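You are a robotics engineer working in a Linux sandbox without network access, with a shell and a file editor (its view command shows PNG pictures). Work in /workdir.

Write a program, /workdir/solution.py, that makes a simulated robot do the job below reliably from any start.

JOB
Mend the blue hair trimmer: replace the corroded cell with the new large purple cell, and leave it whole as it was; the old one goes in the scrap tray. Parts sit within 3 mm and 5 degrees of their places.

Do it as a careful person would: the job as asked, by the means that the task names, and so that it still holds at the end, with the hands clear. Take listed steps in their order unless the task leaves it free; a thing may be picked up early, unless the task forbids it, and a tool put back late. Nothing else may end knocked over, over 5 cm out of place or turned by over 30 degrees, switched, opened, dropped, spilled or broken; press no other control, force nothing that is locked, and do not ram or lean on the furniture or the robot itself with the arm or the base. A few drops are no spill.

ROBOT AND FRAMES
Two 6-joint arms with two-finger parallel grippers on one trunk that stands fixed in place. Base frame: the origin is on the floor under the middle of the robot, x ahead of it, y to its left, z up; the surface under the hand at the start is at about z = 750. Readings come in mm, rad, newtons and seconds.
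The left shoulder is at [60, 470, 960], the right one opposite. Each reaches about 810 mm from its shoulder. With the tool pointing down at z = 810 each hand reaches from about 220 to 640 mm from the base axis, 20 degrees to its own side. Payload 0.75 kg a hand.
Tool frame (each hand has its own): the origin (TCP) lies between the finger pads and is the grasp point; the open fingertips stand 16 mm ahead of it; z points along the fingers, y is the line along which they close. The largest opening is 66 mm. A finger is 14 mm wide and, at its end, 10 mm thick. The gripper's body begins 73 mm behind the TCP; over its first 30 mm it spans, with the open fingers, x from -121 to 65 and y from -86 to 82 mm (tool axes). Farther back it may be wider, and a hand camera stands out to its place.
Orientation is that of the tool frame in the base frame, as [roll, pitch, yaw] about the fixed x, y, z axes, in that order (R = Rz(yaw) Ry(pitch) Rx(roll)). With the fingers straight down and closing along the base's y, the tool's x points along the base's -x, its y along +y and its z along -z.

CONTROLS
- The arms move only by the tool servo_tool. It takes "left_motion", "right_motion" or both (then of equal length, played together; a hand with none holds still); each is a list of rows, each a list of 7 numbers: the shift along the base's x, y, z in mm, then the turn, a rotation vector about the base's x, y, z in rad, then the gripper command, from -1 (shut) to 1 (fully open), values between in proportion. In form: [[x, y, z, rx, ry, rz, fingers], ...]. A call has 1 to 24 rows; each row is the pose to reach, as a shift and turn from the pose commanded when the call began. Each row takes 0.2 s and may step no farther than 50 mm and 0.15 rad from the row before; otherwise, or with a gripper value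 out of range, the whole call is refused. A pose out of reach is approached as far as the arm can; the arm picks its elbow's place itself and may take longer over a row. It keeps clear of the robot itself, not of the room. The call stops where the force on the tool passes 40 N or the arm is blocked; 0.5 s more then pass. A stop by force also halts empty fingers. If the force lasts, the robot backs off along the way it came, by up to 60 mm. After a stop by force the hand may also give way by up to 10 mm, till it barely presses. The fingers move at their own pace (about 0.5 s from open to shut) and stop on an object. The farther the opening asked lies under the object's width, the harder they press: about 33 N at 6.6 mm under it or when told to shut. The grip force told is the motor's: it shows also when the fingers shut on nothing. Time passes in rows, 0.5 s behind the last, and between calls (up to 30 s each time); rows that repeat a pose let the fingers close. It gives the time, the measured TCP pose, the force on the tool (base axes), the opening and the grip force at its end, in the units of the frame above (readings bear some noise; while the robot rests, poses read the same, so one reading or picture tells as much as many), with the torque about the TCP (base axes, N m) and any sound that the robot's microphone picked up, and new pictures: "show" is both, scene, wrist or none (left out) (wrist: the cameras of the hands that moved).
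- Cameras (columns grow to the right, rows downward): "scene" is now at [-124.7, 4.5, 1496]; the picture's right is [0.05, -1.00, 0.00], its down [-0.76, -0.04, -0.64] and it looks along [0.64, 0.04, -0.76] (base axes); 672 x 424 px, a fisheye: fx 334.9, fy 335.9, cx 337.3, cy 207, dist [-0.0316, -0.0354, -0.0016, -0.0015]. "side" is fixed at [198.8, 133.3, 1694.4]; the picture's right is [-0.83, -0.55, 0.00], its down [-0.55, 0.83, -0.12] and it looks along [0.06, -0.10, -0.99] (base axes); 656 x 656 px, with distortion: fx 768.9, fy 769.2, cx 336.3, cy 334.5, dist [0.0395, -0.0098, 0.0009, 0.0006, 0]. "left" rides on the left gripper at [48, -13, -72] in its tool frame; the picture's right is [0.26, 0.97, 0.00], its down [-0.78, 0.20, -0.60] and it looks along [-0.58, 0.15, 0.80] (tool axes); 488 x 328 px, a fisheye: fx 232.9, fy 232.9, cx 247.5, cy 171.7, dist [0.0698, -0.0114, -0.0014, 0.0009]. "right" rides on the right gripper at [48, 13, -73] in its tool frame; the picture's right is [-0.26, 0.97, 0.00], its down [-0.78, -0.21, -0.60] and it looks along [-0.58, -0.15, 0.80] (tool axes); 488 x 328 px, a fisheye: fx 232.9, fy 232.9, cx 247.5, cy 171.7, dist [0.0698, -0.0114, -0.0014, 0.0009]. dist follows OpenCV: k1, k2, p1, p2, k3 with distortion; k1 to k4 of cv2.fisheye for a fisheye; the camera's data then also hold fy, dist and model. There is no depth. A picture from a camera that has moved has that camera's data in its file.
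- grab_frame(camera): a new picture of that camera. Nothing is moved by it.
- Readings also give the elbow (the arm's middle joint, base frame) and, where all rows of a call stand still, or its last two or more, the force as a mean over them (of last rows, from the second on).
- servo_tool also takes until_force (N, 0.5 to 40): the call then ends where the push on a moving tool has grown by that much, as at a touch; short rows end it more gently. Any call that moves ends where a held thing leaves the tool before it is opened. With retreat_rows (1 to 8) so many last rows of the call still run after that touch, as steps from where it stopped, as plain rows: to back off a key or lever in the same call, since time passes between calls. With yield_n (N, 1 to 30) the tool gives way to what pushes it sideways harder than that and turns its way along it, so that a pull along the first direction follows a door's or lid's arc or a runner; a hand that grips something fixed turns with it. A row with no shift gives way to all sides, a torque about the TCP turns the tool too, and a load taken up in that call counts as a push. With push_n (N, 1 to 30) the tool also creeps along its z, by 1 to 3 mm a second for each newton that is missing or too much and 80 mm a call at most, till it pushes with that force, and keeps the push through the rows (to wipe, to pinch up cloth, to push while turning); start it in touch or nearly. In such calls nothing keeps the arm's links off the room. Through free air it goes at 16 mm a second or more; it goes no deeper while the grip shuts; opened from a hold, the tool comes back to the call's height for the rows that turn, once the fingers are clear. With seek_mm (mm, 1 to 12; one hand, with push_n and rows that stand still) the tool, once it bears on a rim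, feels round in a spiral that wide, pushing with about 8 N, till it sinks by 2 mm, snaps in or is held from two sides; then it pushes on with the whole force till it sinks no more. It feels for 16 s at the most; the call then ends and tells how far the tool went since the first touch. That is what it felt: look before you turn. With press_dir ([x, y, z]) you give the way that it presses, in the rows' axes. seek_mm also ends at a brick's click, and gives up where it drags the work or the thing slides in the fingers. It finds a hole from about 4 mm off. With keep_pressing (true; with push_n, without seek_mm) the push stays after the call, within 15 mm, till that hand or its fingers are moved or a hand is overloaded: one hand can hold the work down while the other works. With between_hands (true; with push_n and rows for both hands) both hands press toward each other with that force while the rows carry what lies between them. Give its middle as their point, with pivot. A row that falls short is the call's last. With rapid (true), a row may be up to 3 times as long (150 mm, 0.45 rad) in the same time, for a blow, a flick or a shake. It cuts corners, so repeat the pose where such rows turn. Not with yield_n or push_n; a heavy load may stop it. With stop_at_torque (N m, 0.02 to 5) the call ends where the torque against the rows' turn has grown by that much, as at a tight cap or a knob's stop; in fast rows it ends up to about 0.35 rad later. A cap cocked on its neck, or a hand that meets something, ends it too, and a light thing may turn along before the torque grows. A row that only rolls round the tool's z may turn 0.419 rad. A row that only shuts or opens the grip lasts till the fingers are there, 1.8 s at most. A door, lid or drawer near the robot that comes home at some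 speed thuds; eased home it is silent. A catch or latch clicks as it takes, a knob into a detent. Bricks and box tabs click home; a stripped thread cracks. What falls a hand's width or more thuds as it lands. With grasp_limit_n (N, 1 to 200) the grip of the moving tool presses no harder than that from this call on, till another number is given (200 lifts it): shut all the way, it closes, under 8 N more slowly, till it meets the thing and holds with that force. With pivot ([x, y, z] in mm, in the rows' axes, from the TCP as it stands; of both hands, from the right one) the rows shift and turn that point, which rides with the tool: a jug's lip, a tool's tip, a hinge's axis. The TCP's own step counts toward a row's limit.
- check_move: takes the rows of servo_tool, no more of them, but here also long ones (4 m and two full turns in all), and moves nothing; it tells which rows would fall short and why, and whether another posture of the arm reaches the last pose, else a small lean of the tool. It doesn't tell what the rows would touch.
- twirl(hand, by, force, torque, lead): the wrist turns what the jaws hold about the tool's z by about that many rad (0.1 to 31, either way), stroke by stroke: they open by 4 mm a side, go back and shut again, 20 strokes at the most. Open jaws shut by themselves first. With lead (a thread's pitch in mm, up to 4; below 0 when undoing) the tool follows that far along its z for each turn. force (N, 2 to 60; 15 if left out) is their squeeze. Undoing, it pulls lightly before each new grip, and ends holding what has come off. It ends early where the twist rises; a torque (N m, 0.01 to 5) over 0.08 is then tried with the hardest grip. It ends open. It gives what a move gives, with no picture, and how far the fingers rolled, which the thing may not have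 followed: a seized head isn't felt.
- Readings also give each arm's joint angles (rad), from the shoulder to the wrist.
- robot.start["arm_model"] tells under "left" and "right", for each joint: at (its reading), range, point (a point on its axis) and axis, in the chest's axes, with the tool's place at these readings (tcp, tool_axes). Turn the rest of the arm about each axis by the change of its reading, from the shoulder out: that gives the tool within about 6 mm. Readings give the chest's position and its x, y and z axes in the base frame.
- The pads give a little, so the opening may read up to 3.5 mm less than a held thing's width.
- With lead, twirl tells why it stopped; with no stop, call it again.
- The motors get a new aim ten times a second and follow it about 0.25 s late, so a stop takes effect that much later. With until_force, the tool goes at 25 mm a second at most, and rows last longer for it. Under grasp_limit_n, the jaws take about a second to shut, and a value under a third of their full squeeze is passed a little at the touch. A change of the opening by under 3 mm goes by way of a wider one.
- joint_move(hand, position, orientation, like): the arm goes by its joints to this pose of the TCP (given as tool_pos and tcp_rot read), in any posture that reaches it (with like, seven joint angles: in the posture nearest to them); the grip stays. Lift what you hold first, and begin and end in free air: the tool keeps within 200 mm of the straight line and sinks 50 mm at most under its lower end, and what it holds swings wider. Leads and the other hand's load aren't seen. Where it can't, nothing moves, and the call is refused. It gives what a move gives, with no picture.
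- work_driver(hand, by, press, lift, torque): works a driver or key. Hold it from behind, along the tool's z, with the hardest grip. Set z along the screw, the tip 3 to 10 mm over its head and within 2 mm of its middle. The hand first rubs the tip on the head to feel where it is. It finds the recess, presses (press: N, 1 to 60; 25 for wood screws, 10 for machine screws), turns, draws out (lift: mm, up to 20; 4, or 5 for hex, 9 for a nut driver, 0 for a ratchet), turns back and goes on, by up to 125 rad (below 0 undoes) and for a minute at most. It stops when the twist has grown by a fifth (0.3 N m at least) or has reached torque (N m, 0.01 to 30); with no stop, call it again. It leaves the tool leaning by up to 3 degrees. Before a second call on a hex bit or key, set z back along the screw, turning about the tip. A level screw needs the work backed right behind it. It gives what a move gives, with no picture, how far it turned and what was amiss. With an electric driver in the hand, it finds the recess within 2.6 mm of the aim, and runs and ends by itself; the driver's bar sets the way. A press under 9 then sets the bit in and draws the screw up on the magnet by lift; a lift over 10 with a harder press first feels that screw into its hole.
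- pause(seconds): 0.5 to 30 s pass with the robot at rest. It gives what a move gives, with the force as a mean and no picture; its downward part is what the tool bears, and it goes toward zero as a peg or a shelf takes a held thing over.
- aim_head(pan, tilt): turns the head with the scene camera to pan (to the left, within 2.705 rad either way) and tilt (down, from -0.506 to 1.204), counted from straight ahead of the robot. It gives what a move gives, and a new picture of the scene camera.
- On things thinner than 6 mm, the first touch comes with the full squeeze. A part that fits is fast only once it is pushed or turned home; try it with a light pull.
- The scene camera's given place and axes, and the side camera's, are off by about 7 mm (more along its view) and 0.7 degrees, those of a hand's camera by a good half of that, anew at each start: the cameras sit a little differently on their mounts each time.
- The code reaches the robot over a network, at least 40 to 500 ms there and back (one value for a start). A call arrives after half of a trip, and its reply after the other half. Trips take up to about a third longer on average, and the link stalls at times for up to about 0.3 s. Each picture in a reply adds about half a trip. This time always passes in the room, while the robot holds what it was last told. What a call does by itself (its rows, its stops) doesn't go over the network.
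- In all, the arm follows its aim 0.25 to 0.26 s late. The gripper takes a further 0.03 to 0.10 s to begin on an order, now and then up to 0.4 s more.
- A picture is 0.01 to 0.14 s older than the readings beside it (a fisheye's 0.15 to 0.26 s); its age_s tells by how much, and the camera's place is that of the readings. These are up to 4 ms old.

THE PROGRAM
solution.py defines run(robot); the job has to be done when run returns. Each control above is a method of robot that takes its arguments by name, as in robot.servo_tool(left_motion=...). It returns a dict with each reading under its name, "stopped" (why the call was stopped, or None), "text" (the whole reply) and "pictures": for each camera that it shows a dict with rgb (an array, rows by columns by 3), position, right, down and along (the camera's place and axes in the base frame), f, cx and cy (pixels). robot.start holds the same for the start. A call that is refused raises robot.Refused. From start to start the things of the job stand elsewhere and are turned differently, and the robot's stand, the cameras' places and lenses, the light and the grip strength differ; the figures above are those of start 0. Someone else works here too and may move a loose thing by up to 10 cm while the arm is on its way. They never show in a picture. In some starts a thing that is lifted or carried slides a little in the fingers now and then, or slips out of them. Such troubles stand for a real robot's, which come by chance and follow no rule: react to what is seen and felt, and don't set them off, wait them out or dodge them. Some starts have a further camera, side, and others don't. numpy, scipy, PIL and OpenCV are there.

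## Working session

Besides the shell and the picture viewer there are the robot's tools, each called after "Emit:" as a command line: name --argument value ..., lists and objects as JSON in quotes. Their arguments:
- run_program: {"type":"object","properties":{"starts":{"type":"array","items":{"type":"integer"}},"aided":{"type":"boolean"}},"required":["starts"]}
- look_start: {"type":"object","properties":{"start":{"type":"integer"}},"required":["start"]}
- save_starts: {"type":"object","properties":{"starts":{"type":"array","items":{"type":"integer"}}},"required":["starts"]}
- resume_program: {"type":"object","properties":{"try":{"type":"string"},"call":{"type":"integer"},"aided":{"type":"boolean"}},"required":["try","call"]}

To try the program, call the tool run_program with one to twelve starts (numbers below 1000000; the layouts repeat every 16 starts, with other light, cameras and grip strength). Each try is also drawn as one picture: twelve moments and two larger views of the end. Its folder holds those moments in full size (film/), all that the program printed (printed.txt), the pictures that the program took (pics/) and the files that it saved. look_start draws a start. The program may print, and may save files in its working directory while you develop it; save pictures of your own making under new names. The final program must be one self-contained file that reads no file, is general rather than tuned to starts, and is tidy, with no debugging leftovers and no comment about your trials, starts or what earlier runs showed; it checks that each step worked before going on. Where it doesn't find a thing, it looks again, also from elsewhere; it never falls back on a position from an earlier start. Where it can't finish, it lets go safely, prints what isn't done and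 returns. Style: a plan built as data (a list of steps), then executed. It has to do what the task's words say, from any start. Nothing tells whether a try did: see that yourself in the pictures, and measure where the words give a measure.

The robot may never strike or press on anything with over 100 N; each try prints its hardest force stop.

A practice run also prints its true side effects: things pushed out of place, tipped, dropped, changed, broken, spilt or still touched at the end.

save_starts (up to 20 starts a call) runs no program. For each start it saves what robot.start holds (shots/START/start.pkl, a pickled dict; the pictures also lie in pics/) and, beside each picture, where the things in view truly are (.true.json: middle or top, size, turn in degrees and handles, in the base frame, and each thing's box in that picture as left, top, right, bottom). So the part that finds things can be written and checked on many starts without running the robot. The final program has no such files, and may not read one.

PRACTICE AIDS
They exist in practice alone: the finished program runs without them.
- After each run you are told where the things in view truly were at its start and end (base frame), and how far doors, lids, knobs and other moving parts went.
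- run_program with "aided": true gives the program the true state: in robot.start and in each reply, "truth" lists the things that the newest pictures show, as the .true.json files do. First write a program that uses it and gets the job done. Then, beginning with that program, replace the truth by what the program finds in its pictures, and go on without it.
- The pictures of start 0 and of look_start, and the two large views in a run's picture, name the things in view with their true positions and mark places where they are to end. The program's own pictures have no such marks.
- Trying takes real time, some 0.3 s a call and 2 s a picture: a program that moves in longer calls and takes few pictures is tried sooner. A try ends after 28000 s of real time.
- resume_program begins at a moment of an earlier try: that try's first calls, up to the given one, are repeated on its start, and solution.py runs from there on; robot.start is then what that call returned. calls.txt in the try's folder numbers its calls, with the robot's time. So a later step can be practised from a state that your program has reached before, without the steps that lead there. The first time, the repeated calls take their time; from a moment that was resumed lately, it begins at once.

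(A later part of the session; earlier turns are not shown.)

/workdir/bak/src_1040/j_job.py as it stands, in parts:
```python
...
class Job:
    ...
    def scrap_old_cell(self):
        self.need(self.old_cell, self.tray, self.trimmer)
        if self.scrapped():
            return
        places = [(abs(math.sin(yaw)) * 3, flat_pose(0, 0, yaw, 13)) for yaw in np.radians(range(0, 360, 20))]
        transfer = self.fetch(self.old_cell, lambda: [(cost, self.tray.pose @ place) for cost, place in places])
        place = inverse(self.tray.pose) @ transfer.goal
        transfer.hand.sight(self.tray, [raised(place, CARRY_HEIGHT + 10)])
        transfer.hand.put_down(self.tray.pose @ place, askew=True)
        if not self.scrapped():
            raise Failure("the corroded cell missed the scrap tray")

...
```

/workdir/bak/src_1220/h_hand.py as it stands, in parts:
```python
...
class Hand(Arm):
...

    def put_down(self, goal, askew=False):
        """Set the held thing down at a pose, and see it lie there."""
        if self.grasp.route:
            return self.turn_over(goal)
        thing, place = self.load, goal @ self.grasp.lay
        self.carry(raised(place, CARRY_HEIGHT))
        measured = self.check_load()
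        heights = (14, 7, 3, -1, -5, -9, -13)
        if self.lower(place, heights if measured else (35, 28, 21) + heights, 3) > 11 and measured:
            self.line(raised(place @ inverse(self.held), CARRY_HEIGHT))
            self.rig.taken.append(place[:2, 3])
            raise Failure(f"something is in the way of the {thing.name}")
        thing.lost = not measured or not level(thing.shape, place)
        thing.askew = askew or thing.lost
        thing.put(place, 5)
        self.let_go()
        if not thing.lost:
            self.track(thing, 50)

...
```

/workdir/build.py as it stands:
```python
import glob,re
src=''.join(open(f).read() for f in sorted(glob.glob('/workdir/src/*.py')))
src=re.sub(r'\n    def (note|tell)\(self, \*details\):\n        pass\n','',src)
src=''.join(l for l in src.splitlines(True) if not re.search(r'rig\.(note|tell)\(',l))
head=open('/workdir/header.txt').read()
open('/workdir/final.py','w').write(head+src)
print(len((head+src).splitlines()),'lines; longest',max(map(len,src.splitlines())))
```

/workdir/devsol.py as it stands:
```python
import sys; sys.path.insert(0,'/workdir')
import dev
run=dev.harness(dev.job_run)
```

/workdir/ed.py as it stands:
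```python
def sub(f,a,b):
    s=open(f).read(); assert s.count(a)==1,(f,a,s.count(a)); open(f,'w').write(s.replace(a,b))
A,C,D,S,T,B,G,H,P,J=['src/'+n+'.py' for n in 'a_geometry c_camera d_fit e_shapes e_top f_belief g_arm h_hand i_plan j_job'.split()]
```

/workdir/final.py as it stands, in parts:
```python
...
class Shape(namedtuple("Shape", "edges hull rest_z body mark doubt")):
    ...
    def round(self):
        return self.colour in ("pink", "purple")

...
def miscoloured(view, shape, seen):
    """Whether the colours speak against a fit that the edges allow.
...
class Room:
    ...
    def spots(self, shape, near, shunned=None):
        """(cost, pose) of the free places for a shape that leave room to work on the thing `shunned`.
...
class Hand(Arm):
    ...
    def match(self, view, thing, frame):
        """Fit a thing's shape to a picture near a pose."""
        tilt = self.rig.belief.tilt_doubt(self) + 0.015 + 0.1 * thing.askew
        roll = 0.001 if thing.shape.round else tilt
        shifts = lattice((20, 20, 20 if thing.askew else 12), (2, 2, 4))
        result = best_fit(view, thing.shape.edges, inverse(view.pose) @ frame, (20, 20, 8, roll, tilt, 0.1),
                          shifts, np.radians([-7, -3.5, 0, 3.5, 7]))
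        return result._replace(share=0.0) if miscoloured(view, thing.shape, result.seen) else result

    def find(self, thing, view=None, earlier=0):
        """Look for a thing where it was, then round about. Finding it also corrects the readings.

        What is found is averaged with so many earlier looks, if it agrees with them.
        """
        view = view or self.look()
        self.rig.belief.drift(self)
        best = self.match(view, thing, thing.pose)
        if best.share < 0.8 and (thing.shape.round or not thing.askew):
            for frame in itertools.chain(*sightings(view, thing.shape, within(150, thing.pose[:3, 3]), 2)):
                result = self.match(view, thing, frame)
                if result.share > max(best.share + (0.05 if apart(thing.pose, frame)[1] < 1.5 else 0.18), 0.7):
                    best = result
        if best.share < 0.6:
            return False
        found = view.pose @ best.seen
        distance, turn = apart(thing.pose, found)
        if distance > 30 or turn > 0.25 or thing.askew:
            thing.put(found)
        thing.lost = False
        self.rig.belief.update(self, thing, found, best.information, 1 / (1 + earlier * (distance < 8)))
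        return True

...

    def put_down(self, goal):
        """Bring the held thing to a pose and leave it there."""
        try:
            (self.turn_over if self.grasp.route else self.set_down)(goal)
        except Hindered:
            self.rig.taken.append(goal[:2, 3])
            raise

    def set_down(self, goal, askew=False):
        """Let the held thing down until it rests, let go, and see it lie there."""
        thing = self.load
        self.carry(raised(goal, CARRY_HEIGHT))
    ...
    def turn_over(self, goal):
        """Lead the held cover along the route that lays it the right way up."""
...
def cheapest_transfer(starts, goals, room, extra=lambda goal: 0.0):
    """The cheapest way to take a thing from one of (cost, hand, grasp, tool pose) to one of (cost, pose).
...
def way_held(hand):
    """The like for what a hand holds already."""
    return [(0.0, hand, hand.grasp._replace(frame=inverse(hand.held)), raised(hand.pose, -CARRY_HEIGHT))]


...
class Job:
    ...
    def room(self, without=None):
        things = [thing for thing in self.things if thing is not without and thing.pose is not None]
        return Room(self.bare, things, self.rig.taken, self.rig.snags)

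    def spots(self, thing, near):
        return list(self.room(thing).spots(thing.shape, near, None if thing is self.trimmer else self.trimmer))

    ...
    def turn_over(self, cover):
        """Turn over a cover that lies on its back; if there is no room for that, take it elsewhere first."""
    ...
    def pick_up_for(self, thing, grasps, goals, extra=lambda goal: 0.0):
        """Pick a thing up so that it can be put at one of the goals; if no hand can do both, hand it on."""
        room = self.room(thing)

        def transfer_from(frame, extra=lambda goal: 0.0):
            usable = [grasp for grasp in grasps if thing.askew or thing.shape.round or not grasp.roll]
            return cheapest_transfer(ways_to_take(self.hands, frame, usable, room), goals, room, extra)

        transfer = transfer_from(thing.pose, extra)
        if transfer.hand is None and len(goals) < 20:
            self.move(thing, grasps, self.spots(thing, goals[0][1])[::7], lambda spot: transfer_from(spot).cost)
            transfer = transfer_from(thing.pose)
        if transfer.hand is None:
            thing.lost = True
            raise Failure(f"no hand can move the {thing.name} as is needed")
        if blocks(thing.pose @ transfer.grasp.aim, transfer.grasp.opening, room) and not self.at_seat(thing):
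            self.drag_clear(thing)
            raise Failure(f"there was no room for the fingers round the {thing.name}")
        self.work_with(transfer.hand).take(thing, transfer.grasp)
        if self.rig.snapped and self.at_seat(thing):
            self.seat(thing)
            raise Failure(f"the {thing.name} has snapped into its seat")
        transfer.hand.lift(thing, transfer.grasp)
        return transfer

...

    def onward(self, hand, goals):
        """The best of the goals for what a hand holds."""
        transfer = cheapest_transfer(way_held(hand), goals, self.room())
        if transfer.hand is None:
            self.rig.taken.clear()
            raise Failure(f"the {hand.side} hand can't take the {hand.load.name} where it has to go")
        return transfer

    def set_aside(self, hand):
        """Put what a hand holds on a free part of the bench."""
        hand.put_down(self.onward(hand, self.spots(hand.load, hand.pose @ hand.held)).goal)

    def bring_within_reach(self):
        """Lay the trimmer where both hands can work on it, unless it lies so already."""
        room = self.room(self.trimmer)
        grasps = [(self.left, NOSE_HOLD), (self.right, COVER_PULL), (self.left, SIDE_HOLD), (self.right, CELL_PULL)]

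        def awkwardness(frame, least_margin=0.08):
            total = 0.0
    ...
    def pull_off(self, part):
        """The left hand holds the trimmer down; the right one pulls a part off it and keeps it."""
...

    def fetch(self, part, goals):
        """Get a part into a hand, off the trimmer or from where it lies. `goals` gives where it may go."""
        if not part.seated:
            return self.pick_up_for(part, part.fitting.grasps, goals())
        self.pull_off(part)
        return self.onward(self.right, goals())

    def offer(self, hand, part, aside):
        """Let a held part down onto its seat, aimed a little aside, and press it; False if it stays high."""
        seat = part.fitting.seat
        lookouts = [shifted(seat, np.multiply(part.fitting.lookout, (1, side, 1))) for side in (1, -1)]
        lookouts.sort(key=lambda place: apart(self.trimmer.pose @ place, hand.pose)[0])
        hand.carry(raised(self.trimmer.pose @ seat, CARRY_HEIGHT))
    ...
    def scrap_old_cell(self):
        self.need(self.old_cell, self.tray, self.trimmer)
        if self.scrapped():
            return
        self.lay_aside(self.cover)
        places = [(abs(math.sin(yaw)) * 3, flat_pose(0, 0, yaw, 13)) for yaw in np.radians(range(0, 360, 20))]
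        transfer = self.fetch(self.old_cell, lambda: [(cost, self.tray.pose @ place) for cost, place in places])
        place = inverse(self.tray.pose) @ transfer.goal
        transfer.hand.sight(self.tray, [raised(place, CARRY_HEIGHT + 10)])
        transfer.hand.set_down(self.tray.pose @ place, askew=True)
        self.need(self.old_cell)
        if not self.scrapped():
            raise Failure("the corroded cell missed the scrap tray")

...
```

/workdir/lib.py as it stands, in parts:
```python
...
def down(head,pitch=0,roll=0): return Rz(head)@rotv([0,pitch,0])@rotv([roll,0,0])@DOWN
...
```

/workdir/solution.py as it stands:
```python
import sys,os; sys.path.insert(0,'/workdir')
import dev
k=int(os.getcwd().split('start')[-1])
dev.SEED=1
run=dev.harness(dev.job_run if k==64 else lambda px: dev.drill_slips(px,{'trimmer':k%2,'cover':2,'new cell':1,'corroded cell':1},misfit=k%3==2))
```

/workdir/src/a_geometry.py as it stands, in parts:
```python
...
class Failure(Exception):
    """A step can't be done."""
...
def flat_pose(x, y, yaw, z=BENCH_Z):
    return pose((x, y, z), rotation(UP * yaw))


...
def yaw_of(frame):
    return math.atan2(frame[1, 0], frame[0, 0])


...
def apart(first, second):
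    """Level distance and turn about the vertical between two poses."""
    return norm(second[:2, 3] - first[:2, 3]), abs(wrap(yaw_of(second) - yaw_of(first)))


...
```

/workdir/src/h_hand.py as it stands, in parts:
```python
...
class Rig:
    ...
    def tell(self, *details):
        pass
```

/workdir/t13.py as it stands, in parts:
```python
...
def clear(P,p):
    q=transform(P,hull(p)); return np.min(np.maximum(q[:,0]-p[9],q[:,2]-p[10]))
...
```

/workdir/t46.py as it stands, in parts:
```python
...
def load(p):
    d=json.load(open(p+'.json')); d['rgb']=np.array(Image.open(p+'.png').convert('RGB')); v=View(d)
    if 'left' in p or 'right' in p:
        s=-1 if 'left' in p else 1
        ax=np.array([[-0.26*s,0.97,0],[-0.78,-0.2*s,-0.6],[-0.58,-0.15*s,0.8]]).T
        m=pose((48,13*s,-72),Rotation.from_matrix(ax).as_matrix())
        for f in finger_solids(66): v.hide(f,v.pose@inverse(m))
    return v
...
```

View /workdir/v/m.png

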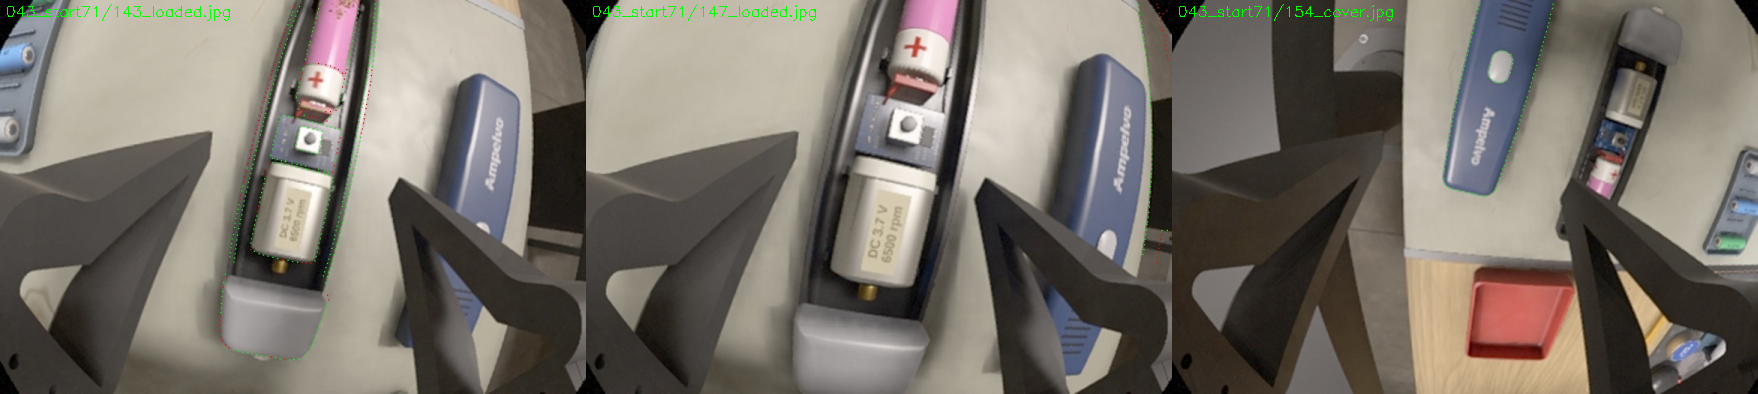

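```bash
cd /workdir && cat > /tmp/e3.py <<'EOF'
from ed import *
sub(H,'''        return result._replace(share=0.0) if miscoloured(view, thing.shape, result.seen) else result
''','''        afloat = abs((view.pose @ result.seen)[2, 3] - thing.shape.rest_z) > 25 and not thing.askew
        return result._replace(share=0.0, count=0) if afloat or miscoloured(view, thing.shape, result.seen) else result
''')
sub(H,'''                if result.share > max(best.share + (0.05 if apart(thing.pose, frame)[1] < 1.5 else 0.18), 0.7):
                    best = result
''','''                lead = 0.05 if apart(thing.pose, frame)[1] < 1.5 else 0.18
                if result.share > max(best.share + lead, 0.7) and result.count > 0.7 * best.count:
                    best = result
''')
EOF
PYTHONPATH=/workdir python /tmp/e3.py; awk 'length>119' src/*.py
# how far in z do accepted non-held matches lie from the rest height?
cat runs/04[0-3]_*/out.txt runs/03[5-9]_*/out.txt | grep -E "^\[[0-9]+\] see" | python -c "
import sys,re,collections,numpy as np
d=collections.defaultdict(list)
for l in sys.stdin:
    m=re.match(r'\[\d+\] see . (\w+) ([\d.]+)/(\d+) at \[([^\]]*)\]',l)
    if m and float(m[2])>=0.6: d[m[1]].append((float(m[4].split()[2]),int(m[3]),float(m[2])))
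for k,v in d.items():
    v=np.array(v); print(k,len(v),'z',np.percentile(v[:,0],[0,0.5,2,50,98,99.5,100]).round(),'count',np.percentile(v[:,1],[0,0.5,2,10,50]).round(),'share',np.percentile(v[:,2],[0.5,2,10,50]))
"
```

```text
closed 932 z [723. 733. 740. 750. 760. 764. 769.] count [ 45.  51.  62.  75. 126.] share [0.61 0.65 0.72 0.91]
cover 386 z [726. 730. 735. 741. 755. 762. 766.] count [ 60.  70.  93. 118. 145.] share [0.75475 0.817   0.94    1.     ]
loaded 373 z [742. 744. 745. 750. 754. 756. 784.] count [ 55.  86. 103. 139. 216.] share [0.62 0.64 0.69 0.77]
scrap 21 z [741. 741. 741. 746. 749. 750. 750.] count [61. 62. 66. 76. 81.] share [0.72 0.78 0.9  0.96]
corroded 79 z [757. 757. 757. 768. 784. 787. 789.] count [28. 28. 30. 37. 48.] share [0.6039 0.6212 0.67   0.82  ]
new 102 z [749. 751. 753. 759. 770. 773. 776.] count [44. 45. 46. 50. 70.] share [0.70505 0.72    0.83    0.95   ]
empty 47 z [743. 744. 746. 750. 757. 759. 759.] count [100. 103. 110. 131. 158.] share [0.6984 0.7536 0.792  0.89  ]
```

```bash
cd /workdir && cat > /tmp/e4.py <<'EOF'
from ed import *
sub(H,'''        afloat = abs((view.pose @ result.seen)[2, 3] - thing.shape.rest_z) > 25 and not thing.askew
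        return result._replace(share=0.0, count=0) if afloat or miscoloured(view, thing.shape, result.seen) else result
''','''        return result._replace(share=0.0, count=0) if miscoloured(view, thing.shape, result.seen) else result
''')
EOF
PYTHONPATH=/workdir python /tmp/e4.py; sed -n '/the cover doesn.t snap in/,/STEP put_trimmer/p' runs/043_start68/out.txt | grep -vE "see |press" | cut -c1-150 | head -40
```

```text
Trouble: the cover doesn't snap in
[397] STUDY True [340.1  -0.7 769.5] rpy [  -3.4    5.2 -102.7] true [351, 8, 769] y-106.0 t3
[397] plan l wide cost 8.0 at [12.  0. 16.] axis [ 2.5 -0.  -9.7] roll 0 open 66.0 goal [423.1 237.8] -113
[411] at grasp l t=729.6 e=[ 1.2 -0.7 -0.2] [-0.3  0.1  0.1] F=[-3.8 -4.6 -1.5] w=65.8 m=0.45
[412] gripped l t=731.1 e=[ 1.4 -0.7 -0. ] [-0.3  0.1  0.1] F=[-3.4 -4.2 -0.2] w=44.6 m=0.45
[414] held l cover 0.99/158 d=[ 0.8  0.3 -0.7] [ 1.   0.5 -0.1] w=44.6
[416] held l cover 0.99/158 d=[0.  0.2 0.2] [ 0.4  0.2 -0.1] w=44.6
[417] lower 14 l t=739.0 e=[ 0.3 -4.8 22.9] [-1.1 -0.4  1.4] F=[-0.9  3.3 18.4] w=44.6 m=0.54
Trouble: something is in the way of the cover
[420] plan l wide cost 8.6 at [11.  -0.  16.7] axis [ 2.6 -0.2 -9.7] roll 0 open 66.0 goal [285.7  65.2] -103
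[422] held l cover 0.99/159 d=[ 0.  -0.1 -0. ] [-0.1 -0.2  0.1] w=44.6
[423] lower 14 l t=749.1 e=[ 1.5  0.1 13.1] [0.  0.  0.2] F=[1.4 1.  1.4] w=44.6 m=0.20
[424] lower 7 l t=750.2 e=[-0.2 -0.4  7.6] [0.1 0.1 0.2] F=[2.9 2.7 1.1] w=44.6 m=0.14
[425] lower 3 l t=751.3 e=[-0.5 -1.7  3.3] [-0.3  0.1 -0. ] F=[1.4 1.6 0.7] w=44.6 m=0.13
[426] lower -1 l t=752.4 e=[-0.3 -0.2 -0.8] [-0.2  0.3  0.2] F=[-0.3 -0.6  2.1] w=44.6 m=0.12
[427] lower -5 l t=753.5 e=[-0.9 -1.7 -4.9] [-0.1 -0.1 -0.1] F=[3.4 2.2 1.5] w=44.6 m=0.13
[428] lower -9 l t=754.6 e=[-1.3 -1.6 -7.3] [-0.3  0.3 -0.1] F=[-0.2 -1.4  5.4] w=44.6 m=0.13
[429] lower -13 l t=755.7 e=[-1.7 -1.4 -8. ] [-0.2  0.4 -0. ] F=[ 4.3 -0.3 12.8] w=44.6 m=0.13
[437] plan r wide cost 2.9 at [12.  0. 16.] axis [  0.   0. -10.] roll 0 open 66.0 goal [358.1  20.6] -104
[457] at grasp r t=796.4 e=[-0.8 -0.2 -1.4] [ 0.2  0.5 -0.1] F=[-7.8  0.4  1.3] w=65.5 m=0.16
[458] gripped r t=797.9 e=[-0.7 -0.2 -1.5] [ 0.2  0.5 -0.1] F=[-4.5  0.9  0.9] w=44.5 m=0.16
[460] held r cover 0.99/152 d=[-1.1 -0.1  1.7] [ 0.   0.3 -0. ] w=44.5
[467] held r cover 1.00/152 d=[-0.1 -0.   0.1] [-0.1  0.1  0. ] w=44.5
[473] lower 12 r t=830.3 e=[-0.9 -1.7  8.1] [0.2 0.4 0.1] F=[-3.1  0.6  0.8] w=44.5 m=0.22
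[474] lower 9 r t=831.4 e=[-1.3 -1.5  6.2] [0.2 0.3 0. ] F=[ 8.2 -2.8 -1.5] w=44.5 m=0.22
[475] lower 6 r t=832.5 e=[-2.  -1.1  3.8] [0.1 0.1 0.1] F=[ 0.5 -0.1 -2.7] w=44.5 m=0.22
[476] lower 3 r t=833.6 e=[-1.  -0.8  1.1] [-0.1  0.1  0.1] F=[-6.8  1.   1.9] w=44.5 m=0.22
[477] !! t=834.8 ['heard: snap']
[477] lower 0 r t=834.8 e=[ 1.7 -1.2 -0.7] [-0.1 -0.1  0.1] F=[-6.1  1.7  3. ] w=44.5 m=0.20
STEP put_trimmer_back log 483 t 842.3
```

```bash
cd /workdir && cat > /tmp/e5.py <<'EOF'
from ed import *
sub(J,'''    def onward(self, hand, goals):
        """The best of the goals for what a hand holds."""
        transfer = cheapest_transfer(way_held(hand), goals, self.room())
        if transfer.hand is None:
            self.rig.taken.clear()
            raise Failure(f"the {hand.side} hand can't take the {hand.load.name} where it has to go")
        self.rig.tell(hand, "plan", transfer)
        return transfer

    def set_aside(self, hand):
        """Put what a hand holds on a free part of the bench."""
        hand.put_down(self.onward(hand, self.spots(hand.load, hand.pose @ hand.held)).goal)
''','''    def set_aside(self, hand):
        """Put what a hand holds on a free part of the bench or, if it gets to none, straight down."""
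        place = hand.pose @ hand.held
        transfer = cheapest_transfer(way_held(hand), self.spots(hand.load, place), self.room())
        if transfer.hand:
            self.rig.tell(hand, "plan", transfer)
            hand.put_down(transfer.goal)
        else:
            hand.set_down(flat_pose(*place[:2, 3], yaw_of(place), hand.load.shape.rest_z), askew=True)
''')
sub(J,'''    def fetch(self, part, goals):
        """Get a part into a hand, off the trimmer or from where it lies. `goals` gives where it may go."""
        if not part.seated:
            return self.pick_up_for(part, part.fitting.grasps, goals())
        self.pull_off(part)
        return self.onward(self.right, goals())
''','''    def fetch(self, part, goals):
        """Get a part into a hand, off the trimmer or from where it lies. `goals` gives where it may go."""
        self.rig.snapped = part.seated
        if not part.seated:
            return self.pick_up_for(part, part.fitting.grasps, goals())
        self.pull_off(part)
        transfer = cheapest_transfer(way_held(self.right), goals(), self.room())
        if transfer.hand is None:
            raise Failure(f"the right hand can't take the {part.name} where it has to go")
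        self.rig.tell(self.right, "plan", transfer)
        return transfer
''')
sub(H,'''        """Bring the held thing to a pose and leave it there."""
        try:
            (self.turn_over if self.grasp.route else self.set_down)(goal)
        except Hindered:
            self.rig.taken.append(goal[:2, 3])
            raise

    def set_down(self, goal, askew=False):
        """Let the held thing down until it rests, let go, and see it lie there."""
''','''        """Bring the held thing to a pose and leave it there; it lies askew if that isn't on the bench."""
        try:
            if self.grasp.route and not askew:
                self.turn_over(goal)
            else:
                self.set_down(goal, askew)
        except Hindered:
            self.rig.taken.append(goal[:2, 3])
            raise

    def set_down(self, goal, askew):
        """Let the held thing down until it rests, let go, and see it lie there."""
''')
sub(H,'def put_down(self, goal):','def put_down(self, goal, askew=False):')
sub(J,'hand.set_down(flat_pose(*place[:2, 3], yaw_of(place), hand.load.shape.rest_z), askew=True)','hand.put_down(flat_pose(*place[:2, 3], yaw_of(place), hand.load.shape.rest_z), askew=True)')
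sub(J,'transfer.hand.set_down(self.tray.pose @ place, askew=True)','transfer.hand.put_down(self.tray.pose @ place, askew=True)')
sub(J,'''        if transfer.hand is None:
            thing.lost = True
            raise Failure(f"no hand can move''','''        if transfer.hand is None:
            thing.lost = True
            self.rig.taken.clear()
            raise Failure(f"no hand can move''')
EOF
PYTHONPATH=/workdir python /tmp/e5.py; awk 'length>119' src/*.py; python build.py; cp -r src bak/src_2000; cp devsol.py solution.py
```

```text
1886 lines; longest 119
```

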